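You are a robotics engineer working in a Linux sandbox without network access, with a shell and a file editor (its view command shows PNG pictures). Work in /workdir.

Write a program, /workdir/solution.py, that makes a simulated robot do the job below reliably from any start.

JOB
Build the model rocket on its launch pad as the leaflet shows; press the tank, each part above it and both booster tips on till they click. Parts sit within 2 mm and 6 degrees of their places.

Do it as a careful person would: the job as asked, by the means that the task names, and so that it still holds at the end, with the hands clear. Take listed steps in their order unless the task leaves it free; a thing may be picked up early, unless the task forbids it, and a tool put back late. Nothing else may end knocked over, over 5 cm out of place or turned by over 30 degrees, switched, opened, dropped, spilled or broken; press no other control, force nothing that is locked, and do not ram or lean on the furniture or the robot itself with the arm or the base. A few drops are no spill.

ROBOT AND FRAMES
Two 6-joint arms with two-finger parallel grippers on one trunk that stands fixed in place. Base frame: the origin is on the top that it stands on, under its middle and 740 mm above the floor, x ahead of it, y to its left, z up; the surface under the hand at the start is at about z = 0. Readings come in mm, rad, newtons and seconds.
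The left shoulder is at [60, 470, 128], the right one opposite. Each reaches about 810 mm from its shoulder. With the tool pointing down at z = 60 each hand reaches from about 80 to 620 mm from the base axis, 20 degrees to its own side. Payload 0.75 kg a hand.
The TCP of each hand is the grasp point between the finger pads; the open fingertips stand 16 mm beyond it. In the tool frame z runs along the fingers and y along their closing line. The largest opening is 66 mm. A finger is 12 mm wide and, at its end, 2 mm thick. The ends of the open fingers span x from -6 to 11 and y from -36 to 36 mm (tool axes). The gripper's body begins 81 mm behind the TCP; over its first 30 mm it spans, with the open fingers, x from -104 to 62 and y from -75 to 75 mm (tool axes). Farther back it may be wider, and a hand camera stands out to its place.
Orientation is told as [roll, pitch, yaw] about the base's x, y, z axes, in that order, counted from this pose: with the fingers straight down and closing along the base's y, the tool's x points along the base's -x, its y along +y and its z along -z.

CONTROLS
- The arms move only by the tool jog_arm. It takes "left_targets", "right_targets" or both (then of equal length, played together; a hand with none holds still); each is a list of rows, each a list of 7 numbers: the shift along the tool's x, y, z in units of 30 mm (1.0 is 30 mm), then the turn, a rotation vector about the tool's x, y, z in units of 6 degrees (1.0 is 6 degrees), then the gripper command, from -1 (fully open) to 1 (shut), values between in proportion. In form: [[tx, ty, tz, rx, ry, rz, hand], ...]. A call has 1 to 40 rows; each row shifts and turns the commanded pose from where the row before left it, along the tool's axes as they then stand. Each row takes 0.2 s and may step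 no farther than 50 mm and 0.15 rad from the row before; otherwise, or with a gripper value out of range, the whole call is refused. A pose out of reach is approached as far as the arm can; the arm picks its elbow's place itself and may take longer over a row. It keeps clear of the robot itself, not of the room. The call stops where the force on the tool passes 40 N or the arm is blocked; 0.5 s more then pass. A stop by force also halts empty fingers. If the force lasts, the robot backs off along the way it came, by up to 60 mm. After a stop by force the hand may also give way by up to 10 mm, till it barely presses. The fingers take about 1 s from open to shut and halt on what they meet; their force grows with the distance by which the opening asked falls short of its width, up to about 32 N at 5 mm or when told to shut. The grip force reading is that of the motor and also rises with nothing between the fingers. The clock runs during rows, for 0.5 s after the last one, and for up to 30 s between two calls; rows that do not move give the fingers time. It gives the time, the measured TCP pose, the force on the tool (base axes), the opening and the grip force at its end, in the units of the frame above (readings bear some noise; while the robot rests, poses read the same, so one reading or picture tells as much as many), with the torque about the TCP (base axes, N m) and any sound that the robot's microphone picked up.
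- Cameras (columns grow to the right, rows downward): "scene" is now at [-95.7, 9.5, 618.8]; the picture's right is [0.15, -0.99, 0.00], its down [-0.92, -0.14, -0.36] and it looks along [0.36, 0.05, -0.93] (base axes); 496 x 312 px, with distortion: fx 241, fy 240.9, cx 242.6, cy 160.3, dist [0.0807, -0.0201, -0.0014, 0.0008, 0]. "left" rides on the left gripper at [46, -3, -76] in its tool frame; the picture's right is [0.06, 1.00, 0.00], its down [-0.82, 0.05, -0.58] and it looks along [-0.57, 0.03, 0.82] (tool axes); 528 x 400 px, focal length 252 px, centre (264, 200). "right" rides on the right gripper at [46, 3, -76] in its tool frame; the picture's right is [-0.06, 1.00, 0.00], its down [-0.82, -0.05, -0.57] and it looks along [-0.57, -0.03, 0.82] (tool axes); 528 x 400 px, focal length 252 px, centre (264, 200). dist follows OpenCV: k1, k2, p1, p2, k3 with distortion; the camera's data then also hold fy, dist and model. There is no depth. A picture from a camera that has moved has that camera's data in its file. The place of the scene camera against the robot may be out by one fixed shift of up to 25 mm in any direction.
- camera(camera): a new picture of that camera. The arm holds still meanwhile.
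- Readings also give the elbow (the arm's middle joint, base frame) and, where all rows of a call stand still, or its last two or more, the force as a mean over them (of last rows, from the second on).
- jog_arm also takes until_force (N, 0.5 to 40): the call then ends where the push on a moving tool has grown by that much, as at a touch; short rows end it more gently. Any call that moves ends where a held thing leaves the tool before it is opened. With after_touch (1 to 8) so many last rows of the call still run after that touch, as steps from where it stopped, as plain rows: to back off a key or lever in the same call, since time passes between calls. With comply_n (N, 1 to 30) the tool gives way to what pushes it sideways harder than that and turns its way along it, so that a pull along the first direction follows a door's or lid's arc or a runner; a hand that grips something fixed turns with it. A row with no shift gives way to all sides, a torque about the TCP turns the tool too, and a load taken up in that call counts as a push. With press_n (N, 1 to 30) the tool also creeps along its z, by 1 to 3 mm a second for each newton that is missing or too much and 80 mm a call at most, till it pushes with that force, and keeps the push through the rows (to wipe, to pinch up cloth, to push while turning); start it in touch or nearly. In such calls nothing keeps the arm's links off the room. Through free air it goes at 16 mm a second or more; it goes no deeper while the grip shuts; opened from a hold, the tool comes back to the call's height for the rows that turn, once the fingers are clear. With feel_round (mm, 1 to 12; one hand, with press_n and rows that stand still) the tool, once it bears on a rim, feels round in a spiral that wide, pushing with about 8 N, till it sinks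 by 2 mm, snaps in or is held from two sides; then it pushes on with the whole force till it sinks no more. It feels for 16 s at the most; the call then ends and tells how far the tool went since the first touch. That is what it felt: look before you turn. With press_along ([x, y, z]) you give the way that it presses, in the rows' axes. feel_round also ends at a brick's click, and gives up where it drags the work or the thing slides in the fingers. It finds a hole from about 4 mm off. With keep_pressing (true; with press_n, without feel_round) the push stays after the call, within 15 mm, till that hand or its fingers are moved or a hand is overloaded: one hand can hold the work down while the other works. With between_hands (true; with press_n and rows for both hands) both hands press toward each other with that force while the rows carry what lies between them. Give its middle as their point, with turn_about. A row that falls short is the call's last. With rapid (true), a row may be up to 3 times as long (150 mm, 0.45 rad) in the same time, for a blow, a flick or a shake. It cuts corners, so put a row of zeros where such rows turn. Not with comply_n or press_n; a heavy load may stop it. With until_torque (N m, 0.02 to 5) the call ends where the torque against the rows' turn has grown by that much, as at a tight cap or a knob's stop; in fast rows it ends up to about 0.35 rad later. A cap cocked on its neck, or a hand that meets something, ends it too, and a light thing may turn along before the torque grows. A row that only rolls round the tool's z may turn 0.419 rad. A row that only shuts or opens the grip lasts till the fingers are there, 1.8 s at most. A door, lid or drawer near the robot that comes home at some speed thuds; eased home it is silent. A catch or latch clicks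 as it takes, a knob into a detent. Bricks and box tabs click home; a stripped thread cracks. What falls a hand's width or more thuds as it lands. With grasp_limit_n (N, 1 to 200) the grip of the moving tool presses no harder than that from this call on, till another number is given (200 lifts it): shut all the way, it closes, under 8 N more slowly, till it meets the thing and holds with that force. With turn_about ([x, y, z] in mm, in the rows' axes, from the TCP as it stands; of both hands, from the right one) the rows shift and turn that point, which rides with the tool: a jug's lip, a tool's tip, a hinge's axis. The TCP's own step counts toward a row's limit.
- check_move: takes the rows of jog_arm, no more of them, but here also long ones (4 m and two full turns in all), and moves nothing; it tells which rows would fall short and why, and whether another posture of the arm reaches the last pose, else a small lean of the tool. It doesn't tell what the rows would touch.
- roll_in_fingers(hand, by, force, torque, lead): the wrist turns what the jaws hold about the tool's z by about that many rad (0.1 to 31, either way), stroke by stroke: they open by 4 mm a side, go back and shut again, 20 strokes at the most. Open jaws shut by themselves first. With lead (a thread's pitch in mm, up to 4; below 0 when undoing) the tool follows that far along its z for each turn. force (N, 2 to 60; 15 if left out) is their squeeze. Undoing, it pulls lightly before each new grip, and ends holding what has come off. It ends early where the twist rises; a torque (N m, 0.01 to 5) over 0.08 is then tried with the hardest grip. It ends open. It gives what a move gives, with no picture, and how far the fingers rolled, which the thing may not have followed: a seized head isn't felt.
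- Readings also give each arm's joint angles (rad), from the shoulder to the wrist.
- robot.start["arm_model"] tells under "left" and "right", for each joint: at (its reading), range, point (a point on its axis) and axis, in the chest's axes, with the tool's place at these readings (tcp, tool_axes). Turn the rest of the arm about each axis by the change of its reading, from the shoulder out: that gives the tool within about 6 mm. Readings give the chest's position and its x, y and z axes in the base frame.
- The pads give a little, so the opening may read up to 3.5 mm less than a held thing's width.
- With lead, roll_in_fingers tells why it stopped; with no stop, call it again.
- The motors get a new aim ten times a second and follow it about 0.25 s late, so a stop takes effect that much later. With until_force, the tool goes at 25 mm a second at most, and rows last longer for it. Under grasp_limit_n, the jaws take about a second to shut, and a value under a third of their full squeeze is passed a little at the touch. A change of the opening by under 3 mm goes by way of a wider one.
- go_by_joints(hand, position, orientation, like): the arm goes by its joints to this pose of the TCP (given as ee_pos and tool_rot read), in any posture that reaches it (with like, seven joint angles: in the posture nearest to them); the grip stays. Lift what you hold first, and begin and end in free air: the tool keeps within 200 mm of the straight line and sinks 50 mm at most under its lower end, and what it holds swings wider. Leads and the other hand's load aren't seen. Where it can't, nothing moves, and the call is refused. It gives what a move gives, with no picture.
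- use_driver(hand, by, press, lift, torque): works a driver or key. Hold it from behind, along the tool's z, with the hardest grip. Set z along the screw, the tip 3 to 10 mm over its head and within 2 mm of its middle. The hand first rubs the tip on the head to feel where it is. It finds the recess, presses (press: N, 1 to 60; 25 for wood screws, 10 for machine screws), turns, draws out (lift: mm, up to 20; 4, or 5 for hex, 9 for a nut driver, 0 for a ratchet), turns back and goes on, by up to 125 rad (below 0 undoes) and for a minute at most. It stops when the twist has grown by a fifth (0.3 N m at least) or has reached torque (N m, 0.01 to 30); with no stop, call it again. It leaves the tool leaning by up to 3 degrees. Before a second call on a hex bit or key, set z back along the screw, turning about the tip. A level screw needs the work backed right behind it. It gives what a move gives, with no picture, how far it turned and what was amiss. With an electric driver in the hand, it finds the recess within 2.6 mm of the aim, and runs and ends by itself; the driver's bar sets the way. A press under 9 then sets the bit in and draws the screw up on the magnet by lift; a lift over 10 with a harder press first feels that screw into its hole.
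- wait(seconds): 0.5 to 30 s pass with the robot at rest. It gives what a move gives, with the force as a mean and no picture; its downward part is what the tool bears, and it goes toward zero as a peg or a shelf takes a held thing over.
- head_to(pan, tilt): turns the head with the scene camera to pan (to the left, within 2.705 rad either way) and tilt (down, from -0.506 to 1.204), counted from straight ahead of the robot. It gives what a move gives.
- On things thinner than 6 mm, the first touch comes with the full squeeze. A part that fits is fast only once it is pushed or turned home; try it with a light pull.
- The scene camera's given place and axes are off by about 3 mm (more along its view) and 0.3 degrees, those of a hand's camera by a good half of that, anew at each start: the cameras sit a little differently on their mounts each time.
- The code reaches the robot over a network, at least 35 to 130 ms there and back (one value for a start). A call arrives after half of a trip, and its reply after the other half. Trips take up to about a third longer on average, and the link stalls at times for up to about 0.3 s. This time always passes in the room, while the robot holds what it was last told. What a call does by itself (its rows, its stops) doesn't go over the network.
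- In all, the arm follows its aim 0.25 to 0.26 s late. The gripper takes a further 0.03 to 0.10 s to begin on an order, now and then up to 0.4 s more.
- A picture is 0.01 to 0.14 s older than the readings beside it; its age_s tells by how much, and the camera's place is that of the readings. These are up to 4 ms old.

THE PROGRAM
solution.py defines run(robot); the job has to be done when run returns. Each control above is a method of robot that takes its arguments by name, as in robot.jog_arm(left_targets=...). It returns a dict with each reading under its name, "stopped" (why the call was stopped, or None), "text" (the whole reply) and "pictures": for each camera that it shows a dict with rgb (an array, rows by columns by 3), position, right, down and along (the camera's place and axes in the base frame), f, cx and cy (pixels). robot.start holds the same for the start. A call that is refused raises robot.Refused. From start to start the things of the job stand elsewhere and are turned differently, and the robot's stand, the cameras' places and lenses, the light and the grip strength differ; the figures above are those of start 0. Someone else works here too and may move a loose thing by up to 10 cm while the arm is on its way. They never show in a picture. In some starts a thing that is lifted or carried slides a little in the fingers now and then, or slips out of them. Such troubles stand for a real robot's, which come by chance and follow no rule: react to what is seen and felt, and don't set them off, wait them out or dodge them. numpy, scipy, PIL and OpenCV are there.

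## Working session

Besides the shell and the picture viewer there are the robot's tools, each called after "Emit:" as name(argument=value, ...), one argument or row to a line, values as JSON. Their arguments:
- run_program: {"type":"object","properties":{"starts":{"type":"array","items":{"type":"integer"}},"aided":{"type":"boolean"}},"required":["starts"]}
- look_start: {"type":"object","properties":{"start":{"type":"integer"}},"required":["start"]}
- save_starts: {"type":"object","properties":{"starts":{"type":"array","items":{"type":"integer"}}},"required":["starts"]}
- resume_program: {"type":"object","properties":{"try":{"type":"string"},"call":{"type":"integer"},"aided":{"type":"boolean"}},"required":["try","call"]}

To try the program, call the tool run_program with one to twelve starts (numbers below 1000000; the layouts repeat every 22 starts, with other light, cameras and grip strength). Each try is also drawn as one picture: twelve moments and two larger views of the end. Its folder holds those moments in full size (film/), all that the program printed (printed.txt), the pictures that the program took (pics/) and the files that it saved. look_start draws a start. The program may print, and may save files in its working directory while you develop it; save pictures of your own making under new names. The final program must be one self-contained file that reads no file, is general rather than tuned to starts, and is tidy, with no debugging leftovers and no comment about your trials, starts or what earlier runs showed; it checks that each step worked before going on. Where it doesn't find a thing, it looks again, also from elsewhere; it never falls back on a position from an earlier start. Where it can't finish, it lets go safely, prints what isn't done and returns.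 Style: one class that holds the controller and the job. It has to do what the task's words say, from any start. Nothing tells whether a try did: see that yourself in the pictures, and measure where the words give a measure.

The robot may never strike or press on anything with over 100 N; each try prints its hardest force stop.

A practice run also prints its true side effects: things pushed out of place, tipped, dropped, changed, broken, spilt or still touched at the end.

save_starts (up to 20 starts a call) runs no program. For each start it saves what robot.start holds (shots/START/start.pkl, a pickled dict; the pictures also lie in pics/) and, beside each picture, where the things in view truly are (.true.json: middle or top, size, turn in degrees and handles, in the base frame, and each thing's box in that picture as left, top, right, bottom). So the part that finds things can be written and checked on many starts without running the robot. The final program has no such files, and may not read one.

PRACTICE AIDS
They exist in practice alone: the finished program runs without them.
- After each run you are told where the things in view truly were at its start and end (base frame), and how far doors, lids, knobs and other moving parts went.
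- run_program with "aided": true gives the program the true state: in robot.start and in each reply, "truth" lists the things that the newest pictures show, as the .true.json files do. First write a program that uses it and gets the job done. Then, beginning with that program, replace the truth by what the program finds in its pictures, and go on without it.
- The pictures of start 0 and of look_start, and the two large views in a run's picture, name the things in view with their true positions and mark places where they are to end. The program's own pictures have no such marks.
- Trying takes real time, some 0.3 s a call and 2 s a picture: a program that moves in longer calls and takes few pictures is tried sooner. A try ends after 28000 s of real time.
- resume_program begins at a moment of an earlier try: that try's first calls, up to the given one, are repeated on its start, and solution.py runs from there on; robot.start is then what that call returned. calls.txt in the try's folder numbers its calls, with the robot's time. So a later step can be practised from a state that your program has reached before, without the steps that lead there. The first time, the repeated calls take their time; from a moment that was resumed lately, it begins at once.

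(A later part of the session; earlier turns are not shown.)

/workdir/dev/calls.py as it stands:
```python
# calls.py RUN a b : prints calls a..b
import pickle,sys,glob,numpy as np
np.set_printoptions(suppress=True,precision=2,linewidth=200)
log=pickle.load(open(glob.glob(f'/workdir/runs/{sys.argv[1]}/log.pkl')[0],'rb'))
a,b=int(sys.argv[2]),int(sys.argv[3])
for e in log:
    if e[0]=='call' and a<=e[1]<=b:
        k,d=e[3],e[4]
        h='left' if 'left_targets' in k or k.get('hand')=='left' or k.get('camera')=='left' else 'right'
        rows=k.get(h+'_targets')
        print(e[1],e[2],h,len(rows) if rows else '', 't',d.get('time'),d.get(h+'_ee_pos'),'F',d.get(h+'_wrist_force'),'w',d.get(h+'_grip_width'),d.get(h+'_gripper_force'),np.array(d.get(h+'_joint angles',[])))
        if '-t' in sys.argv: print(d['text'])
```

Emit:
run_program(
  starts=[66,45,47,52,56,57,59,60,53,72,58,70],
)

```text
start 66: the program ran to its end; ended at 765 s after 551 calls; force stops 0; side effects: none; picture: runs/021_start66/film.png
truly, at the start (base frame, mm): launch pad middle [139.0, -16.0, 18.0], turned -91.0 degrees; tail section middle [155.0, -255.0, 36.0], turned -50.0 degrees; fin middle [77.0, 248.0, 32.0], turned -1.0 degrees; fin middle [76.0, 202.0, 32.0], turned -1.0 degrees; fin middle [76.0, 156.0, 32.0], turned -1.0 degrees; fin middle [75.0, 110.0, 32.0], turned -1.0 degrees; booster middle [252.0, 135.0, 48.0], turned 26.0 degrees; booster middle [-43.0, 296.0, 48.0], turned -6.0 degrees; fuel tank middle [27.0, -206.0, 34.0], turned -91.0 degrees; booster tip middle [317.0, 248.0, 15.0], turned -132.0 degrees; booster tip middle [318.0, 155.0, 15.0], turned -142.0 degrees; stage adapter middle [305.0, -47.0, 16.0], turned -56.0 degrees; upper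 stage middle [243.0, -130.0, 25.0], turned 90.0 degrees; nose cone middle [167.0, -378.0, 24.0], turned 14.0 degrees; leaflet middle [489.0, 84.0, 133.0], turned -91.0 degrees; booster stand middle [244.0, 245.0, 18.0], turned -90.0 degrees
truly, at the end (base frame, mm): launch pad middle [138.0, -16.0, 18.0], turned -91.0 degrees; tail section middle [138.0, -17.0, 52.0], turned -91.0 degrees; fin middle [168.0, -47.0, 49.0], turned -46.0 degrees; fin middle [109.0, 14.0, 49.0], turned 134.0 degrees; fin middle [108.0, -46.0, 49.0], turned -136.0 degrees; booster middle [139.0, 23.0, 78.0], turned 2.0 degrees; booster middle [138.0, -57.0, 78.0], turned 24.0 degrees; fuel tank middle [138.0, -17.0, 110.0], turned 89.0 degrees; booster tip middle [139.0, 23.0, 133.0], turned -170.0 degrees; booster tip middle [138.0, -57.0, 133.0], turned 156.0 degrees; stage adapter middle [138.0, -17.0, 150.0], turned -99.0 degrees; upper stage middle [138.0, -17.0, 181.0], turned 122.0 degrees; nose cone middle [138.0, -17.0, 220.0], turned -79.0 degrees; booster stand middle [244.0, 245.0, 18.0], turned -90.0 degrees; fin rack middle [75.0, 184.0, 8.0], turned -91.0 degrees
The rocket is built.

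start 45: the program ran to its end; ended at 765 s after 563 calls; force stops 0; side effects: none; picture: runs/021_start45/film.png
truly, at the start (base frame, mm): launch pad middle [156.0, 17.0, 18.0], turned -93.0 degrees; tail section middle [15.0, -143.0, 36.0], turned 9.0 degrees; fin middle [140.0, 329.0, 32.0], turned 2.0 degrees; fin middle [141.0, 283.0, 32.0], turned 2.0 degrees; fin middle [143.0, 237.0, 32.0], turned 2.0 degrees; fin middle [144.0, 191.0, 32.0], turned 2.0 degrees; booster middle [305.0, -47.0, 48.0], turned 129.0 degrees; booster middle [319.0, 42.0, 48.0], turned -60.0 degrees; fuel tank middle [155.0, -143.0, 34.0], turned 51.0 degrees; booster tip middle [248.0, 129.0, 15.0], turned -23.0 degrees; booster tip middle [8.0, 199.0, 15.0], turned 144.0 degrees; stage adapter middle [22.0, -290.0, 16.0], turned 90.0 degrees; upper stage middle [270.0, -221.0, 25.0], turned 9.0 degrees; nose cone middle [144.0, -311.0, 24.0], turned -69.0 degrees; leaflet middle [487.0, 3.0, 133.0], turned -84.0 degrees; booster stand middle [244.0, 295.0, 18.0], turned -90.0 degrees
truly, at the end (base frame, mm): launch pad middle [155.0, 16.0, 18.0], turned -92.0 degrees; tail section middle [155.0, 16.0, 52.0], turned 88.0 degrees; fin middle [126.0, 46.0, 49.0], turned 134.0 degrees; fin middle [124.0, -13.0, 49.0], turned -137.0 degrees; fin middle [184.0, -15.0, 49.0], turned -47.0 degrees; booster middle [156.0, 56.0, 78.0], turned 115.0 degrees; booster middle [154.0, -24.0, 78.0], turned -86.0 degrees; fuel tank middle [155.0, 16.0, 110.0], turned -92.0 degrees; booster tip middle [154.0, -24.0, 133.0], turned -40.0 degrees; booster tip middle [156.0, 56.0, 133.0], turned 159.0 degrees; stage adapter middle [155.0, 16.0, 150.0], turned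 161.0 degrees; upper stage middle [155.0, 16.0, 181.0], turned 53.0 degrees; nose cone middle [155.0, 16.0, 220.0], turned 93.0 degrees; booster stand middle [244.0, 295.0, 18.0], turned -90.0 degrees; fin rack middle [140.0, 266.0, 8.0], turned -89.0 degrees
The rocket is built.

start 47: the program ran to its end; ended at 856 s after 662 calls; force stops 0; side effects: none; picture: runs/021_start47/film.png
truly, at the start (base frame, mm): launch pad middle [136.0, 3.0, 18.0], turned -90.0 degrees; tail section middle [31.0, -194.0, 36.0], turned -108.0 degrees; fin middle [161.0, 312.0, 32.0], turned -2.0 degrees; fin middle [159.0, 266.0, 32.0], turned -2.0 degrees; fin middle [158.0, 220.0, 32.0], turned -2.0 degrees; fin middle [156.0, 174.0, 32.0], turned -2.0 degrees; booster middle [59.0, 159.0, 48.0], turned 90.0 degrees; booster middle [255.0, -21.0, 48.0], turned -71.0 degrees; fuel tank middle [197.0, -342.0, 34.0], turned 118.0 degrees; booster tip middle [315.0, 211.0, 15.0], turned 104.0 degrees; booster tip middle [316.0, 44.0, 15.0], turned -7.0 degrees; stage adapter middle [244.0, -189.0, 16.0], turned 143.0 degrees; upper stage middle [297.0, -337.0, 25.0], turned -32.0 degrees; nose cone middle [7.0, -264.0, 24.0], turned 92.0 degrees; leaflet middle [506.0, -12.0, 133.0], turned -91.0 degrees; booster stand middle [244.0, 245.0, 18.0], turned -90.0 degrees
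truly, at the end (base frame, mm): launch pad middle [135.0, 4.0, 18.0], turned -90.0 degrees; tail section middle [135.0, 4.0, 52.0], turned -90.0 degrees; fin middle [105.0, 33.0, 49.0], turned 135.0 degrees; fin middle [105.0, -26.0, 49.0], turned -135.0 degrees; booster middle [135.0, 44.0, 78.0], turned 89.0 degrees; booster middle [134.0, -37.0, 78.0], turned -89.0 degrees; fuel tank middle [135.0, 4.0, 110.0], turned 90.0 degrees; booster tip middle [134.0, -37.0, 133.0], turned 74.0 degrees; booster tip middle [135.0, 44.0, 133.0], turned -39.0 degrees; stage adapter middle [135.0, 4.0, 150.0], turned 141.0 degrees; upper stage middle [135.0, 4.0, 181.0], turned 13.0 degrees; nose cone middle [135.0, 4.0, 220.0], turned 74.0 degrees; booster stand middle [244.0, 245.0, 18.0], turned -90.0 degrees; fin rack middle [157.0, 247.0, 8.0], turned -92.0 degrees
Setback: the fin does not go on.
Setback: the tank is not where it was.
The rocket is built.

start 52: the program ran to its end; ended at 708 s after 547 calls; force stops 0; side effects: none; picture: runs/021_start52/film.png
truly, at the start (base frame, mm): launch pad middle [160.0, -24.0, 18.0], turned -8.0 degrees; tail section middle [112.0, -287.0, 36.0], turned 104.0 degrees; fin middle [98.0, 247.0, 32.0], turned -37.0 degrees; fin middle [70.0, 211.0, 32.0], turned -37.0 degrees; fin middle [42.0, 174.0, 32.0], turned -37.0 degrees; fin middle [14.0, 137.0, 32.0], turned -37.0 degrees; booster middle [314.0, 324.0, 48.0], turned -131.0 degrees; booster middle [288.0, -145.0, 48.0], turned -120.0 degrees; fuel tank middle [214.0, -262.0, 34.0], turned 54.0 degrees; booster tip middle [2.0, -147.0, 15.0], turned 49.0 degrees; booster tip middle [237.0, 390.0, 15.0], turned -65.0 degrees; stage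 adapter middle [303.0, 101.0, 16.0], turned -176.0 degrees; upper stage middle [223.0, -436.0, 25.0], turned 140.0 degrees; nose cone middle [203.0, -163.0, 24.0], turned -101.0 degrees; leaflet middle [498.0, -19.0, 133.0], turned -93.0 degrees; booster stand middle [244.0, 245.0, 18.0], turned -90.0 degrees
truly, at the end (base frame, mm): launch pad middle [160.0, -24.0, 18.0], turned -9.0 degrees; tail section middle [160.0, -24.0, 52.0], turned 170.0 degrees; fin middle [136.0, 10.0, 49.0], turned 125.0 degrees; fin middle [126.0, -48.0, 49.0], turned -145.0 degrees; fin middle [185.0, -58.0, 49.0], turned -55.0 degrees; fin middle [194.0, 0.0, 49.0], turned 35.0 degrees; booster middle [120.0, -17.0, 78.0], turned 50.0 degrees; booster middle [200.0, -30.0, 78.0], turned 174.0 degrees; fuel tank middle [160.0, -24.0, 110.0], turned 171.0 degrees; booster tip middle [200.0, -30.0, 133.0], turned -52.0 degrees; booster tip middle [120.0, -17.0, 133.0], turned 136.0 degrees; stage adapter middle [160.0, -24.0, 150.0], turned 176.0 degrees; upper stage middle [160.0, -24.0, 181.0], turned 130.0 degrees; nose cone middle [160.0, -24.0, 220.0], turned -127.0 degrees; booster stand middle [244.0, 245.0, 18.0], turned -90.0 degrees; fin rack middle [59.0, 199.0, 8.0], turned -127.0 degrees
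The rocket is built.

start 56: the program ran to its end; ended at 809 s after 668 calls; force stops 0; side effects: none; picture: runs/021_start56/film.png
truly, at the start (base frame, mm): launch pad middle [137.0, -2.0, 18.0], turned -176.0 degrees; tail section middle [114.0, -226.0, 36.0], turned 93.0 degrees; fin middle [138.0, 264.0, 32.0], turned 0.0 degrees; fin middle [138.0, 218.0, 32.0], turned 0.0 degrees; fin middle [138.0, 172.0, 32.0], turned 0.0 degrees; fin middle [138.0, 126.0, 32.0], turned 0.0 degrees; booster middle [275.0, 108.0, 48.0], turned -161.0 degrees; booster middle [445.0, 284.0, 48.0], turned -107.0 degrees; fuel tank middle [54.0, -319.0, 34.0], turned -175.0 degrees; booster tip middle [204.0, 341.0, 15.0], turned -38.0 degrees; booster tip middle [2.0, 84.0, 15.0], turned -136.0 degrees; stage adapter middle [288.0, -51.0, 16.0], turned -130.0 degrees; upper stage middle [262.0, -156.0, 25.0], turned -28.0 degrees; nose cone middle [295.0, -321.0, 24.0], turned 105.0 degrees; booster stand middle [244.0, 245.0, 18.0], turned -90.0 degrees; fin rack middle [137.0, 195.0, 8.0], turned -90.0 degrees
truly, at the end (base frame, mm): launch pad middle [137.0, -2.0, 18.0], turned -176.0 degrees; tail section middle [136.0, -3.0, 52.0], turned -176.0 degrees; fin middle [168.0, -30.0, 49.0], turned -41.0 degrees; fin middle [164.0, 29.0, 49.0], turned 49.0 degrees; fin middle [104.0, 25.0, 49.0], turned 140.0 degrees; fin middle [110.0, -35.0, 49.0], turned -128.0 degrees; booster middle [30.0, -63.0, 13.0], turned -41.0 degrees; booster middle [445.0, 284.0, 48.0], turned -107.0 degrees; fuel tank middle [136.0, -3.0, 110.0], turned -176.0 degrees; booster tip middle [204.0, 341.0, 15.0], turned -38.0 degrees; booster tip middle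 [2.0, 84.0, 15.0], turned -136.0 degrees; stage adapter middle [288.0, -51.0, 16.0], turned -130.0 degrees; upper stage middle [262.0, -156.0, 25.0], turned -28.0 degrees; nose cone middle [295.0, -321.0, 24.0], turned 105.0 degrees; booster stand middle [244.0, 245.0, 18.0], turned -90.0 degrees; fin rack middle [136.0, 207.0, 8.0], turned -90.0 degrees
Setback: the launch pad is not to be seen.
Setback: the launch pad is not to be seen.
Setback: the launch pad is not to be seen.
Setback: the launch pad is not to be seen.
Setback: the launch pad is not to be seen.
Setback: the launch pad is not to be seen.
Setback: the launch pad is not to be seen.
Setback: the launch pad is not to be seen.
Setback: the launch pad is not to be seen.
Setback: the launch pad is not to be seen.
Setback: the launch pad is not to be seen.
Setback: the launch pad is not to be seen.
Setback: the launch pad is not to be seen.
Setback: the launch pad is not to be seen.
Setback: the launch pad is not to be seen.
Setback: the launch pad is not to be seen.
Setback: the launch pad is not to be seen.
Setback: the launch pad is not to be seen.
Setback: the launch pad is not to be seen.
Setback: the launch pad is not to be seen.
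Not done: booster, booster, tip, tip, adapter, upper stage, nose.

start 57: the program ran to its end; ended at 672 s after 524 calls; force stops 0; side effects: none; picture: runs/021_start57/film.png
truly, at the start (base frame, mm): launch pad middle [234.0, 47.0, 18.0], turned -36.0 degrees; tail section middle [-2.0, -147.0, 36.0], turned 16.0 degrees; fin middle [69.0, 279.0, 32.0], turned -32.0 degrees; fin middle [45.0, 240.0, 32.0], turned -32.0 degrees; fin middle [21.0, 201.0, 32.0], turned -32.0 degrees; fin middle [-3.0, 162.0, 32.0], turned -32.0 degrees; booster middle [168.0, 245.0, 48.0], turned -162.0 degrees; booster middle [264.0, 230.0, 48.0], turned -149.0 degrees; fuel tank middle [178.0, -229.0, 34.0], turned 125.0 degrees; booster tip middle [236.0, -135.0, 15.0], turned 6.0 degrees; booster tip middle [315.0, 219.0, 15.0], turned 175.0 degrees; stage adapter middle [292.0, -270.0, 16.0], turned -44.0 degrees; upper stage middle [124.0, -131.0, 25.0], turned 12.0 degrees; nose cone middle [83.0, -206.0, 24.0], turned 133.0 degrees; leaflet middle [485.0, 25.0, 133.0], turned -90.0 degrees; booster stand middle [244.0, 345.0, 18.0], turned -90.0 degrees
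truly, at the end (base frame, mm): launch pad middle [233.0, 48.0, 18.0], turned -36.0 degrees; tail section middle [233.0, 48.0, 52.0], turned -36.0 degrees; fin middle [192.0, 41.0, 49.0], turned -171.0 degrees; fin middle [227.0, 89.0, 49.0], turned 99.0 degrees; fin middle [240.0, 6.0, 49.0], turned -81.0 degrees; booster middle [266.0, 24.0, 78.0], turned -141.0 degrees; booster middle [201.0, 72.0, 78.0], turned -154.0 degrees; fuel tank middle [233.0, 48.0, 110.0], turned 144.0 degrees; booster tip middle [266.0, 24.0, 133.0], turned 76.0 degrees; booster tip middle [201.0, 72.0, 133.0], turned -174.0 degrees; stage adapter middle [233.0, 48.0, 150.0], turned 8.0 degrees; upper stage middle [233.0, 48.0, 181.0], turned 6.0 degrees; nose cone middle [233.0, 48.0, 220.0], turned 111.0 degrees; booster stand middle [244.0, 345.0, 18.0], turned -90.0 degrees; fin rack middle [35.0, 228.0, 8.0], turned -122.0 degrees
The rocket is built.

start 59: the program ran to its end; ended at 782 s after 559 calls; force stops 0; side effects: none; picture: runs/021_start59/film.png
truly, at the start (base frame, mm): launch pad middle [170.0, 74.0, 18.0], turned -92.0 degrees; tail section middle [1.0, -225.0, 36.0], turned 51.0 degrees; fin middle [13.0, 254.0, 32.0], turned 11.0 degrees; fin middle [22.0, 208.0, 32.0], turned 11.0 degrees; fin middle [31.0, 163.0, 32.0], turned 11.0 degrees; fin middle [40.0, 118.0, 32.0], turned 11.0 degrees; booster middle [327.0, 441.0, 48.0], turned -163.0 degrees; booster middle [230.0, 227.0, 48.0], turned 68.0 degrees; fuel tank middle [228.0, -219.0, 34.0], turned -110.0 degrees; booster tip middle [342.0, -36.0, 15.0], turned 71.0 degrees; booster tip middle [334.0, 176.0, 15.0], turned 116.0 degrees; stage adapter middle [323.0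, 67.0, 16.0], turned -12.0 degrees; upper stage middle [113.0, -155.0, 25.0], turned 129.0 degrees; nose cone middle [88.0, -53.0, 24.0], turned 47.0 degrees; booster stand middle [244.0, 345.0, 18.0], turned -90.0 degrees; leaflet middle [500.0, 92.0, 133.0], turned -92.0 degrees
truly, at the end (base frame, mm): launch pad middle [169.0, 74.0, 18.0], turned -92.0 degrees; tail section middle [169.0, 74.0, 52.0], turned 88.0 degrees; fin middle [200.0, 102.0, 49.0], turned 43.0 degrees; fin middle [141.0, 105.0, 49.0], turned 133.0 degrees; fin middle [138.0, 45.0, 49.0], turned -137.0 degrees; fin middle [197.0, 43.0, 49.0], turned -47.0 degrees; booster middle [171.0, 114.0, 78.0], turned 95.0 degrees; booster middle [168.0, 33.0, 78.0], turned 44.0 degrees; fuel tank middle [169.0, 74.0, 110.0], turned 88.0 degrees; booster tip middle [171.0, 114.0, 133.0], turned 37.0 degrees; booster tip middle [168.0, 33.0, 133.0], turned 51.0 degrees; stage adapter middle [169.0, 74.0, 150.0], turned -88.0 degrees; upper stage middle [169.0, 74.0, 181.0], turned 114.0 degrees; nose cone middle [169.0, 74.0, 220.0], turned -35.0 degrees; booster stand middle [244.0, 345.0, 18.0], turned -90.0 degrees; fin rack middle [25.0, 193.0, 8.0], turned -78.0 degrees
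Setback: the right arm stopped short.
The rocket is built.

start 60: the program ran to its end; ended at 754 s after 565 calls; force stops 0; side effects: none; picture: runs/021_start60/film.png
truly, at the start (base frame, mm): launch pad middle [174.0, -15.0, 18.0], turned -87.0 degrees; tail section middle [209.0, -300.0, 36.0], turned 12.0 degrees; fin middle [100.0, 249.0, 32.0], turned -12.0 degrees; fin middle [90.0, 204.0, 32.0], turned -12.0 degrees; fin middle [81.0, 159.0, 32.0], turned -12.0 degrees; fin middle [72.0, 114.0, 32.0], turned -12.0 degrees; booster middle [185.0, 324.0, 48.0], turned -176.0 degrees; booster middle [114.0, 356.0, 48.0], turned 37.0 degrees; fuel tank middle [228.0, -399.0, 34.0], turned -14.0 degrees; booster tip middle [86.0, -224.0, 15.0], turned 26.0 degrees; booster tip middle [404.0, 259.0, 15.0], turned 120.0 degrees; stage adapter middle [1.0, -96.0, 16.0], turned -81.0 degrees; upper stage middle [357.0, -318.0, 25.0], turned -121.0 degrees; nose cone middle [217.0, -200.0, 24.0], turned 17.0 degrees; leaflet middle [449.0, -17.0, 133.0], turned -74.0 degrees; booster stand middle [244.0, 245.0, 18.0], turned -90.0 degrees
truly, at the end (base frame, mm): launch pad middle [174.0, -16.0, 18.0], turned -87.0 degrees; tail section middle [174.0, -16.0, 52.0], turned 93.0 degrees; fin middle [143.0, 12.0, 49.0], turned 138.0 degrees; fin middle [202.0, 15.0, 49.0], turned 48.0 degrees; fin middle [146.0, -47.0, 49.0], turned -132.0 degrees; booster middle [176.0, -57.0, 78.0], turned 144.0 degrees; booster middle [172.0, 24.0, 78.0], turned 15.0 degrees; fuel tank middle [174.0, -16.0, 110.0], turned 93.0 degrees; booster tip middle [176.0, -57.0, 133.0], turned 28.0 degrees; booster tip middle [172.0, 24.0, 133.0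], turned 49.0 degrees; stage adapter middle [174.0, -16.0, 150.0], turned -71.0 degrees; upper stage middle [174.0, -16.0, 181.0], turned -74.0 degrees; nose cone middle [174.0, -16.0, 220.0], turned 18.0 degrees; booster stand middle [244.0, 245.0, 18.0], turned -90.0 degrees; fin rack middle [85.0, 190.0, 8.0], turned -102.0 degrees
The rocket is built.

start 53: the program ran to its end; ended at 816 s after 605 calls; force stops 0; side effects: none; picture: runs/021_start53/film.png
truly, at the start (base frame, mm): launch pad middle [172.0, -17.0, 18.0], turned -92.0 degrees; tail section middle [121.0, -146.0, 36.0], turned -137.0 degrees; fin middle [125.0, 264.0, 32.0], turned 0.0 degrees; fin middle [125.0, 218.0, 32.0], turned 0.0 degrees; fin middle [125.0, 172.0, 32.0], turned 0.0 degrees; fin middle [125.0, 126.0, 32.0], turned 0.0 degrees; booster middle [219.0, 101.0, 48.0], turned 126.0 degrees; booster middle [93.0, 360.0, 48.0], turned 122.0 degrees; fuel tank middle [64.0, -261.0, 34.0], turned 32.0 degrees; booster tip middle [298.0, -38.0, 15.0], turned 48.0 degrees; booster tip middle [42.0, 109.0, 15.0], turned -128.0 degrees; stage adapter middle [243.0, -178.0, 16.0], turned -16.0 degrees; upper stage middle [309.0, 81.0, 25.0], turned 11.0 degrees; nose cone middle [232.0, -390.0, 24.0], turned 95.0 degrees; booster stand middle [244.0, 245.0, 18.0], turned -90.0 degrees; leaflet middle [455.0, 62.0, 133.0], turned -91.0 degrees
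truly, at the end (base frame, mm): launch pad middle [172.0, -18.0, 18.0], turned -92.0 degrees; tail section middle [171.0, -19.0, 52.0], turned -92.0 degrees; fin middle [141.0, -48.0, 49.0], turned -137.0 degrees; fin middle [202.0, 10.0, 49.0], turned 43.0 degrees; fin middle [143.0, 12.0, 49.0], turned 133.0 degrees; booster middle [170.0, -59.0, 78.0], turned 127.0 degrees; booster middle [173.0, 21.0, 78.0], turned -74.0 degrees; fuel tank middle [171.0, -19.0, 110.0], turned -92.0 degrees; booster tip middle [170.0, -58.0, 133.0], turned 61.0 degrees; booster tip middle [173.0, 21.0, 133.0], turned -146.0 degrees; stage adapter middle [171.0, -19.0, 150.0], turned -48.0 degrees; upper stage middle [171.0, -19.0, 181.0], turned -9.0 degrees; nose cone middle [172.0, -19.0, 220.0], turned 123.0 degrees; booster stand middle [244.0, 245.0, 18.0], turned -90.0 degrees; fin rack middle [123.0, 200.0, 8.0], turned -90.0 degrees
The rocket is built.

start 72: the program ran to its end; ended at 834 s after 603 calls; force stops 0; side effects: none; picture: runs/021_start72/film.png
truly, at the start (base frame, mm): launch pad middle [148.0, -90.0, 18.0], turned -98.0 degrees; tail section middle [-81.0, -295.0, 36.0], turned -87.0 degrees; fin middle [65.0, 230.0, 32.0], turned -2.0 degrees; fin middle [63.0, 184.0, 32.0], turned -2.0 degrees; fin middle [62.0, 138.0, 32.0], turned -2.0 degrees; fin middle [60.0, 92.0, 32.0], turned -2.0 degrees; booster middle [280.0, 72.0, 48.0], turned -117.0 degrees; booster middle [377.0, 188.0, 48.0], turned 85.0 degrees; fuel tank middle [-46.0, -162.0, 34.0], turned -63.0 degrees; booster tip middle [299.0, -178.0, 15.0], turned 164.0 degrees; booster tip middle [147.0, 64.0, 15.0], turned -91.0 degrees; stage adapter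 middle [139.0, -241.0, 16.0], turned -165.0 degrees; upper stage middle [324.0, -423.0, 25.0], turned 177.0 degrees; nose cone middle [245.0, -395.0, 24.0], turned -10.0 degrees; leaflet middle [439.0, -125.0, 133.0], turned -92.0 degrees; booster stand middle [194.0, 195.0, 18.0], turned -90.0 degrees
truly, at the end (base frame, mm): launch pad middle [148.0, -91.0, 18.0], turned -98.0 degrees; tail section middle [148.0, -91.0, 52.0], turned -98.0 degrees; fin middle [122.0, -57.0, 49.0], turned 127.0 degrees; fin middle [181.0, -65.0, 49.0], turned 37.0 degrees; fin middle [114.0, -116.0, 49.0], turned -143.0 degrees; booster middle [142.0, -131.0, 78.0], turned -109.0 degrees; booster middle [153.0, -51.0, 78.0], turned 62.0 degrees; fuel tank middle [148.0, -91.0, 110.0], turned -98.0 degrees; booster tip middle [142.0, -131.0, 133.0], turned -174.0 degrees; booster tip middle [153.0, -51.0, 133.0], turned -84.0 degrees; stage adapter middle [148.0, -91.0, 150.0], turned -174.0 degrees; upper stage middle [148.0, -91.0, 181.0], turned -117.0 degrees; nose cone middle [148.0, -91.0, 220.0], turned 55.0 degrees; booster stand middle [194.0, 195.0, 18.0], turned -90.0 degrees; leaflet middle [439.0, -125.0, 133.0], turned -92.0 degrees
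Setback: the right arm stopped short.
Setback: the fin needs another grip to reach its seat.
The rocket is built.

start 58: the program ran to its end; ended at 749 s after 547 calls; force stops 0; side effects: none; picture: runs/021_start58/film.png
truly, at the start (base frame, mm): launch pad middle [223.0, -5.0, 18.0], turned 37.0 degrees; tail section middle [57.0, -130.0, 36.0], turned -163.0 degrees; fin middle [114.0, 337.0, 32.0], turned 0.0 degrees; fin middle [114.0, 291.0, 32.0], turned 0.0 degrees; fin middle [114.0, 245.0, 32.0], turned 0.0 degrees; fin middle [115.0, 199.0, 32.0], turned 0.0 degrees; booster middle [372.0, 410.0, 48.0], turned 146.0 degrees; booster middle [300.0, 454.0, 48.0], turned -74.0 degrees; fuel tank middle [168.0, -182.0, 34.0], turned -15.0 degrees; booster tip middle [70.0, 63.0, 15.0], turned -68.0 degrees; booster tip middle [-21.0, 229.0, 15.0], turned 17.0 degrees; stage adapter middle [230.0, -290.0, 16.0], turned 118.0 degrees; upper stage middle [428.0, -223.0, 25.0], turned 170.0 degrees; nose cone middle [319.0, -247.0, 24.0], turned 129.0 degrees; leaflet middle [465.0, 132.0, 133.0], turned -82.0 degrees; booster stand middle [244.0, 345.0, 18.0], turned -90.0 degrees
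truly, at the end (base frame, mm): launch pad middle [222.0, -4.0, 18.0], turned 38.0 degrees; tail section middle [222.0, -5.0, 52.0], turned -142.0 degrees; fin middle [228.0, 37.0, 49.0], turned 83.0 degrees; fin middle [180.0, 1.0, 49.0], turned 173.0 degrees; fin middle [264.0, -10.0, 49.0], turned -7.0 degrees; fin middle [217.0, -46.0, 49.0], turned -97.0 degrees; booster middle [254.0, 20.0, 78.0], turned -143.0 degrees; booster middle [190.0, -30.0, 78.0], turned -30.0 degrees; fuel tank middle [222.0, -5.0, 110.0], turned 38.0 degrees; booster tip middle [190.0, -30.0, 133.0], turned 71.0 degrees; booster tip middle [254.0, 20.0, 133.0], turned -15.0 degrees; stage adapter middle [222.0, -5.0, 150.0], turned 157.0 degrees; upper stage middle [222.0, -5.0, 181.0], turned -152.0 degrees; nose cone middle [222.0, -5.0, 220.0], turned 168.0 degrees; booster stand middle [244.0, 345.0, 18.0], turned -90.0 degrees; fin rack middle [113.0, 273.0, 8.0], turned -90.0 degrees
The rocket is built.

start 70: the program ran to its end; ended at 885 s after 700 calls; force stops 0; side effects: none; picture: runs/021_start70/film.png
truly, at the start (base frame, mm): launch pad middle [149.0, 23.0, 18.0], turned -94.0 degrees; tail section middle [-41.0, -156.0, 36.0], turned -94.0 degrees; fin middle [41.0, 311.0, 32.0], turned 6.0 degrees; fin middle [46.0, 265.0, 32.0], turned 6.0 degrees; fin middle [51.0, 220.0, 32.0], turned 6.0 degrees; fin middle [56.0, 174.0, 32.0], turned 6.0 degrees; booster middle [244.0, 161.0, 48.0], turned 45.0 degrees; booster middle [300.0, 17.0, 48.0], turned 102.0 degrees; fuel tank middle [-11.0, -332.0, 34.0], turned 147.0 degrees; booster tip middle [302.0, -38.0, 15.0], turned 139.0 degrees; booster tip middle [304.0, 257.0,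 15.0], turned -170.0 degrees; stage adapter middle [141.0, -120.0, 16.0], turned -106.0 degrees; upper stage middle [392.0, -252.0, 25.0], turned -53.0 degrees; nose cone middle [106.0, -202.0, 24.0], turned -129.0 degrees; leaflet middle [447.0, 65.0, 133.0], turned -91.0 degrees; booster stand middle [194.0, 295.0, 18.0], turned -90.0 degrees
truly, at the end (base frame, mm): launch pad middle [149.0, 23.0, 18.0], turned -94.0 degrees; tail section middle [149.0, 23.0, 52.0], turned -95.0 degrees; fin middle [122.0, 55.0, 49.0], turned 130.0 degrees; fin middle [117.0, -4.0, 49.0], turned -140.0 degrees; booster middle [153.0, 63.0, 78.0], turned 11.0 degrees; booster middle [146.0, -18.0, 78.0], turned 130.0 degrees; fuel tank middle [149.0, 23.0, 110.0], turned 85.0 degrees; booster tip middle [146.0, -18.0, 133.0], turned 105.0 degrees; booster tip middle [153.0, 63.0, 133.0], turned 138.0 degrees; stage adapter middle [149.0, 23.0, 150.0], turned -119.0 degrees; upper stage middle [149.0, 23.0, 181.0], turned -10.0 degrees; nose cone middle [149.0, 23.0, 220.0], turned -86.0 degrees; booster stand middle [194.0, 295.0, 18.0], turned -90.0 degrees; fin rack middle [47.0, 254.0, 8.0], turned -84.0 degrees
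Setback: the fin does not go on.
Setback: the tank is not in the fingers as it was.
The rocket is built.
```

```bash
cd /workdir; sed -n '/==== step 6/,$p' runs/021_start56/trace.txt | cut -c1-230 | head -70
```

```text
[278 t358] ==== step 6 booster cpu 42
[281 t363] plan booster right cost 3.1 at [275. 111.   0.] lean 20  7.9s
[284 t377]   locate r booster True [279.9 110.1  45.7] tilt 0 az 0 yaw -1 moved 5.2 inn [ 4.9 -2.8 -3.4 -0.7 -0.2 -1.3] 0.82/161/0.94 best 0.82 0.3s
[288 t381]   locate r booster True [279.3 109.3  46.3] tilt 0 az 0 yaw -3 moved 1.1 inn [-0.3 -1.5  1.1 -0.1  0.   0.1] 0.80/150/0.87 best 0.80 0.3s
[289 t382]   settle 2.5 1 [0.9 1.3 1.4] bias [ 1. -2.  7. -1. -1.  2.]
[291 t385]   settle 1.5 2 [-0.6 -1.2 -0.9] bias [ 0. -0. -3.  1. -1. -2.]
[292 t385]   locate r booster True [279.3 109.3  46.4] tilt 0 az 0 yaw -2 moved 0.2 inn [ 0.3 -0.3  0.6 -0.2 -0.1 -0. ] 0.83/153/0.91 best 0.83 0.4s
[298 t393]   grip booster True w 25.6 hold [-0.1  0.5 -1.1] axis [-19.8   0.9] chg [ 0.4 -1.  -0.2] [ 0.4  0.1 -1. ] 0.78/120/0.97 0.78/120/0.97
[298 t393]   locate r pad False [141.5  -3.3  71.8] tilt 0 az 0 yaw 4 moved 0.0 inn None 0.90/13/1.00  0.2s
[301 t395]   grip booster True w 25.6 hold [-0.2  0.5 -1.1] axis [-19.9   0.9] chg [ 0.  -0.   0.1] [ 0.  0. -0.] 0.78/121/0.97 0.78/121/0.97
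[301 t395]   locate r pad False [141.5  -3.3  71.8] tilt 0 az 0 yaw 4 moved 0.0 inn None 0.90/11/1.00  0.1s
[304 t398]   grip booster True w 25.6 hold [-0.2  0.5 -1. ] axis [-19.9   1. ] chg [ 0.  -0.2  0.1] [ 0.1  0.  -0.1] 0.79/121/0.92 0.79/122/0.92
[304 t398]   locate r pad False [141.5  -3.3  71.8] tilt 0 az 0 yaw 4 moved 0.0 inn None 0.00/0/1.00  0.1s
[307 t401]   grip booster True w 25.6 hold [-0.2  0.5 -1. ] axis [-19.8   1. ] chg [-0.1  0.1 -0. ] [-0.  -0.1  0. ] 0.77/119/0.96 0.77/119/0.96
[307 t401]   locate r pad False [141.5  -3.3  71.8] tilt 0 az 0 yaw 4 moved 0.0 inn None 0.00/0/1.00  0.1s
[310 t403]   grip booster True w 25.6 hold [-0.2  0.5 -1. ] axis [-19.9   0.9] chg [ 0.1  0.  -0. ] [-0.   0.1  0.1] 0.76/116/0.97 0.76/116/0.97
[310 t403]   locate r pad False [141.5  -3.3  71.8] tilt 0 az 0 yaw 4 moved 0.0 inn None 0.90/11/1.00  0.2s
[310 t403] Setback: the launch pad is not to be seen.
[313 t408]  seek pad lost [142.  -3.  72.] -> [144.   0.  72.] yaw 4
[316 t413]   grip booster True w 25.6 hold [-0.1  0.5 -1. ] axis [-19.9   0.9] chg [ 0.1 -0.  -0. ] [-0.  0.  0.] 0.79/121/0.97 0.79/121/0.97
[316 t413]   locate r pad False [144.    0.3  71.5] tilt 0 az 0 yaw 4 moved 0.0 inn None  0.1s
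[319 t415]   grip booster True w 25.6 hold [-0.1  0.5 -1.1] axis [-19.9   0.9] chg [ 0. -0. -0.] [ 0.  0. -0.] 0.78/120/0.97 0.78/120/0.97
[319 t415]   locate r pad False [144.    0.3  71.5] tilt 0 az 0 yaw 4 moved 0.0 inn None  0.1s
[322 t418]   grip booster True w 25.6 hold [-0.1  0.5 -1. ] axis [-20.    1.1] chg [ 0.  -0.2  0. ] [ 0.1  0.  -0.2] 0.77/119/0.92 0.77/119/0.92
[322 t418]   locate r pad False [144.    0.3  71.5] tilt 0 az 0 yaw 4 moved 0.0 inn None  0.1s
[325 t420]   grip booster True w 25.6 hold [-0.1  0.5 -1.1] axis [-19.9   1. ] chg [-0.1  0.1 -0. ] [-0.1 -0.1  0.1] 0.77/118/0.96 0.77/119/0.96
[325 t420]   locate r pad False [144.    0.3  71.5] tilt 0 az 0 yaw 4 moved 0.0 inn None  0.1s
[328 t423]   grip booster True w 25.6 hold [-0.1  0.4 -1.1] axis [-19.9   0.9] chg [ 0.1  0.  -0.1] [-0.   0.1  0.1] 0.76/117/0.97 0.76/117/0.97
[328 t423]   locate r pad False [144.    0.3  71.5] tilt 0 az 0 yaw 4 moved 0.0 inn None  0.1s
[328 t423] Setback: the launch pad is not to be seen.
[331 t428]  seek pad lost [144.   0.  72.] -> [144.   0.  72.] yaw 4
[334 t433]   grip booster True w 25.6 hold [ 0.   0.5 -1.2] axis [-19.9   1. ] chg [ 0.1 -0.  -0. ] [ 0.  0. -0.] 0.78/121/0.97 0.78/120/0.97
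[334 t433]   locate r pad False [144.    0.3  71.5] tilt 0 az 0 yaw 4 moved 0.0 inn None  0.1s
[337 t435]   grip booster True w 25.6 hold [-0.   0.5 -1.2] axis [-20.    0.9] chg [ 0.  0. -0.] [-0.  0.  0.] 0.77/118/0.97 0.77/118/0.97
[337 t435]   locate r pad False [144.    0.3  71.5] tilt 0 az 0 yaw 4 moved 0.0 inn None  0.1s
[340 t438]   grip booster True w 25.6 hold [-0.   0.5 -1. ] axis [-20.    1.1] chg [ 0.  -0.2  0.1] [ 0.1  0.1 -0.2] 0.77/119/0.92 0.77/119/0.92
[340 t438]   locate r pad False [144.    0.3  71.5] tilt 0 az 0 yaw 4 moved 0.0 inn None  0.1s
[343 t441]   grip booster True w 25.6 hold [-0.   0.5 -1.1] axis [-20.   1.] chg [-0.1  0.1 -0. ] [-0.  -0.1  0.1] 0.76/117/0.96 0.76/117/0.96
[343 t441]   locate r pad False [144.    0.3  71.5] tilt 0 az 0 yaw 4 moved 0.0 inn None  0.1s
[346 t444]   grip booster True w 25.6 hold [ 0.   0.5 -1.2] axis [-20.   1.] chg [ 0.1  0.  -0.1] [-0.   0.   0.1] 0.77/118/0.97 0.77/118/0.97
[346 t444]   locate r pad False [144.    0.3  71.5] tilt 0 az 0 yaw 4 moved 0.0 inn None  0.1s
[346 t444] Setback: the launch pad is not to be seen.
[349 t449]  seek pad lost [144.   0.  72.] -> [144.   0.  72.] yaw 4
[352 t454]   grip booster True w 25.6 hold [ 0.1  0.5 -1.2] axis [-20.   1.] chg [ 0.1 -0.  -0. ] [ 0.  0. -0.] 0.77/119/0.97 0.78/120/0.97
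[352 t454]   locate r pad False [144.    0.3  71.5] tilt 0 az 0 yaw 4 moved 0.0 inn None  0.1s
[355 t456]   grip booster True w 25.6 hold [ 0.1  0.5 -1.2] axis [-20.    1.1] chg [-0. -0. -0.] [ 0.  -0.  -0.1] 0.79/121/0.97 0.78/121/0.97
[355 t456]   locate r pad False [144.    0.3  71.5] tilt 0 az 0 yaw 4 moved 0.0 inn None  0.1s
[358 t460]   grip booster True w 25.6 hold [ 0.1  0.5 -1.2] axis [-20.    1.1] chg [ 0.  -0.1  0. ] [ 0.   0.  -0.1] 0.78/120/0.93 0.78/120/0.93
[358 t460]   locate r pad False [144.    0.3  71.5] tilt 0 az 0 yaw 4 moved 0.0 inn None  0.1s
[361 t462]   grip booster True w 25.6 hold [ 0.1  0.5 -1.2] axis [-20.    1.1] chg [-0.1  0.1 -0. ] [-0.  -0.1  0.1] 0.76/117/0.96 0.76/117/0.96
[361 t462]   locate r pad False [144.    0.3  71.5] tilt 0 az 0 yaw 4 moved 0.0 inn None  0.1s
[364 t465]   grip booster True w 25.6 hold [ 0.1  0.5 -1.2] axis [-20.1   1.1] chg [ 0.1 -0.  -0. ] [ 0.   0.1 -0. ] 0.78/119/0.97 0.78/119/0.97
[364 t465]   locate r pad False [144.    0.3  71.5] tilt 0 az 0 yaw 4 moved 0.0 inn None  0.1s
[364 t465] Setback: the launch pad is not to be seen.
[367 t470]  seek pad lost [144.   0.  72.] -> [144.   0.  72.] yaw 4
[370 t475]   grip booster True w 25.6 hold [ 0.2  0.5 -1.2] axis [-20.1   1.1] chg [ 0.1  0.  -0.1] [-0.  0.  0.] 0.79/121/0.98 0.79/121/0.97
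[370 t475]   locate r pad False [144.    0.3  71.5] tilt 0 az 0 yaw 4 moved 0.0 inn None  0.1s
[373 t477]   grip booster True w 25.6 hold [ 0.1  0.5 -1.2] axis [-20.1   1.1] chg [ 0. -0.  0.] [ 0.  0. -0.] 0.78/120/0.97 0.78/121/0.97
[373 t477]   locate r pad False [144.    0.3  71.5] tilt 0 az 0 yaw 4 moved 0.0 inn None  0.1s
[376 t480]   grip booster True w 25.6 hold [ 0.1  0.5 -1.1] axis [-20.1   1.2] chg [-0.  -0.1  0.1] [ 0.   0.  -0.1] 0.76/116/0.92 0.76/117/0.92
[376 t480]   locate r pad False [144.    0.3  71.5] tilt 0 az 0 yaw 4 moved 0.0 inn None  0.1s
[379 t483]   grip booster True w 25.6 hold [ 0.1  0.5 -1.2] axis [-20.1   1.1] chg [-0.1  0.1 -0. ] [-0.  -0.1  0. ] 0.78/119/0.96 0.77/119/0.96
[379 t483]   locate r pad False [144.    0.3  71.5] tilt 0 az 0 yaw 4 moved 0.0 inn None  0.1s
[382 t486]   grip booster True w 25.6 hold [ 0.2  0.5 -1.2] axis [-20.1   1.1] chg [ 0.1 -0.  -0.1] [-0.  0.  0.] 0.78/120/0.97 0.78/119/0.97
[382 t486]   locate r pad False [144.    0.3  71.5] tilt 0 az 0 yaw 4 moved 0.0 inn None  0.1s
[382 t486] Setback: the launch pad is not to be seen.
[385 t490]  seek pad lost [144.   0.  72.] -> [144.   0.  72.] yaw 4
[388 t496]   grip booster True w 25.6 hold [ 0.2  0.5 -1.2] axis [-20.1   1.1] chg [ 0.1 -0.   0. ] [ 0.   0.1 -0. ] 0.78/120/0.97 0.78/120/0.97
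[388 t496]   locate r pad False [144.    0.3  71.5] tilt 0 az 0 yaw 4 moved 0.0 inn None  0.1s
[391 t497]   grip booster True w 25.6 hold [ 0.2  0.5 -1.3] axis [-20.1   1.1] chg [ 0.   0.  -0.1] [ 0. -0. -0.] 0.77/119/0.97 0.77/119/0.97
```

View /workdir/runs/021_start56/film.png

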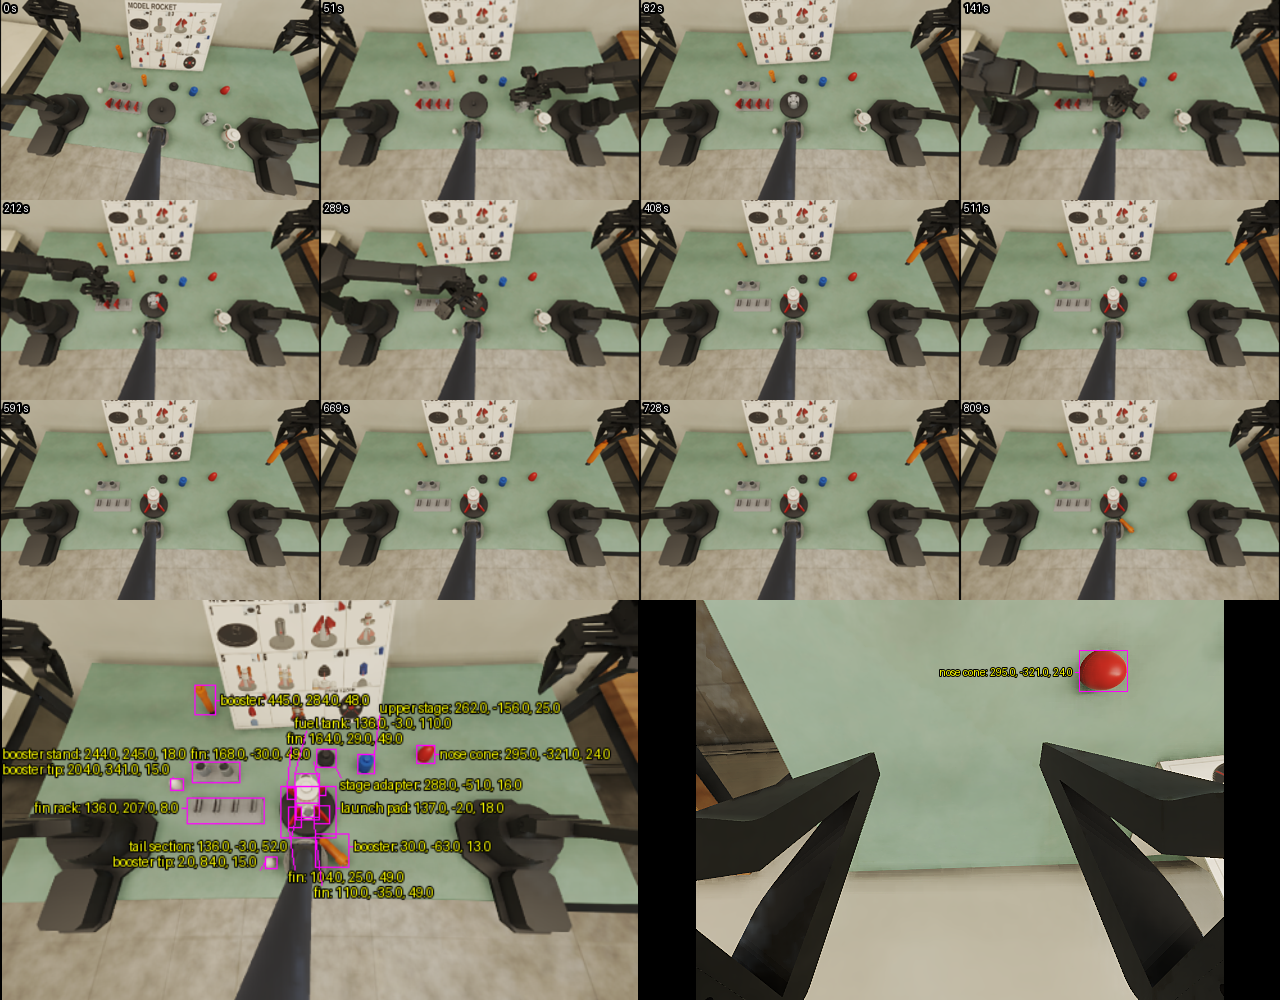

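```bash
cd /workdir/dev; python show.py 021_start56 298 304 307 -raw; python calls.py 021_start56 295 311 | cut -c1-200; tail -12 ../runs/021_start56/trace.txt | cut -c1-200
```

```text
295 go_by_joints right  t 388.7 [278.4, 115.0, 106.6] F [1.8, 2.8, -0.6] w 25.6 33.0 [ 1.23  0.82  0.    0.74 -0.04  1.26 -0.07]
297 jog_arm right 18 t 393.2 [203.1, -62.3, 247.6] F [3.3, 12.8, 4.8] w 25.6 33.5 [ 1.41  0.18  0.    1.32 -0.39  1.57  1.32]
298 camera right  t None None F None w None None []
300 jog_arm right 4 t 395.4 [202.0, -63.5, 248.1] F [3.2, 13.3, 4.0] w 25.6 32.8 [ 1.41  0.17  0.    1.33 -0.39  1.56  1.33]
301 camera right  t None None F None w None None []
303 jog_arm right 6 t 398.1 [184.6, -0.8, 317.2] F [-1.6, -15.5, -10.0] w 25.6 33.2 [ 1.47  0.58  0.    0.44 -0.44  2.03  1.21]
304 camera right  t None None F None w None None []
306 jog_arm right 5 t 400.6 [199.9, -64.7, 316.7] F [1.8, 15.8, 8.4] w 25.6 33.2 [ 1.42  0.22  0.    1.04 -0.41  1.79  1.26]
307 camera right  t None None F None w None None []
309 jog_arm right 6 t 403.1 [202.0, -64.4, 247.0] F [2.4, 13.6, 5.0] w 25.6 33.2 [ 1.41  0.17  0.    1.35 -0.4   1.54  1.34]
310 camera right  t None None F None w None None []
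[646 t777]   locate r pad False [144.    0.3  71.5] tilt 0 az 0 yaw 4 moved 0.0 inn None  0.1s
[649 t779]   grip booster True w 25.6 hold [ 1.1  0.5 -1.4] axis [-20.8   0.9] chg [-0.1  0.1  0. ] [-0.  -0.1  0.1] 0.79/123/0.95 0.79/122/0.96
[649 t779]   locate r pad False [144.    0.3  71.5] tilt 0 az 0 yaw 4 moved 0.0 inn None  0.1s
[652 t782]   grip booster True w 25.6 hold [ 1.1  0.5 -1.4] axis [-20.9   0.9] chg [ 0.1  0.  -0. ] [-0.   0.1  0. ] 0.78/122/0.97 0.78/122/0.97
[652 t782]   locate r pad False [144.    0.3  71.5] tilt 0 az 0 yaw 4 moved 0.0 inn None  0.1s
[652 t782] Setback: the launch pad is not to be seen.
[652 t782]  set_down booster
[653 t782]   grip booster True w 25.6 hold [ 1.2  0.5 -1.4] axis [-20.9   0.9] chg [-0. -0. -0.] [-0. -0. -0.] 0.78/121/0.97 0.78/122/0.97
[653 t782]  landing tilt 0 lean 21
[660 t797]   settle 2 5 [-0.1  5.3 12.2] bias [-8. 13. 18. -4. 18. -2.]
[668 t809] Not done: booster, booster, tip, tip, adapter, upper stage, nose.
[668 t809] errors [ 0.4  0.4 -0.3 -0.4 -0.   0.4  0.  -0.2 -0.8 -2.9  7.1  0.   2.9 -3.3 -1.2  0.   0.1  0.6] [-1.1 -0.6 -0.2  3.4 -0.1  0.2  0.   0.4 -0.1 -0.4 -4.5  0.   4.4 -0.1  0.6 -0.3 -0.2  0.2
```

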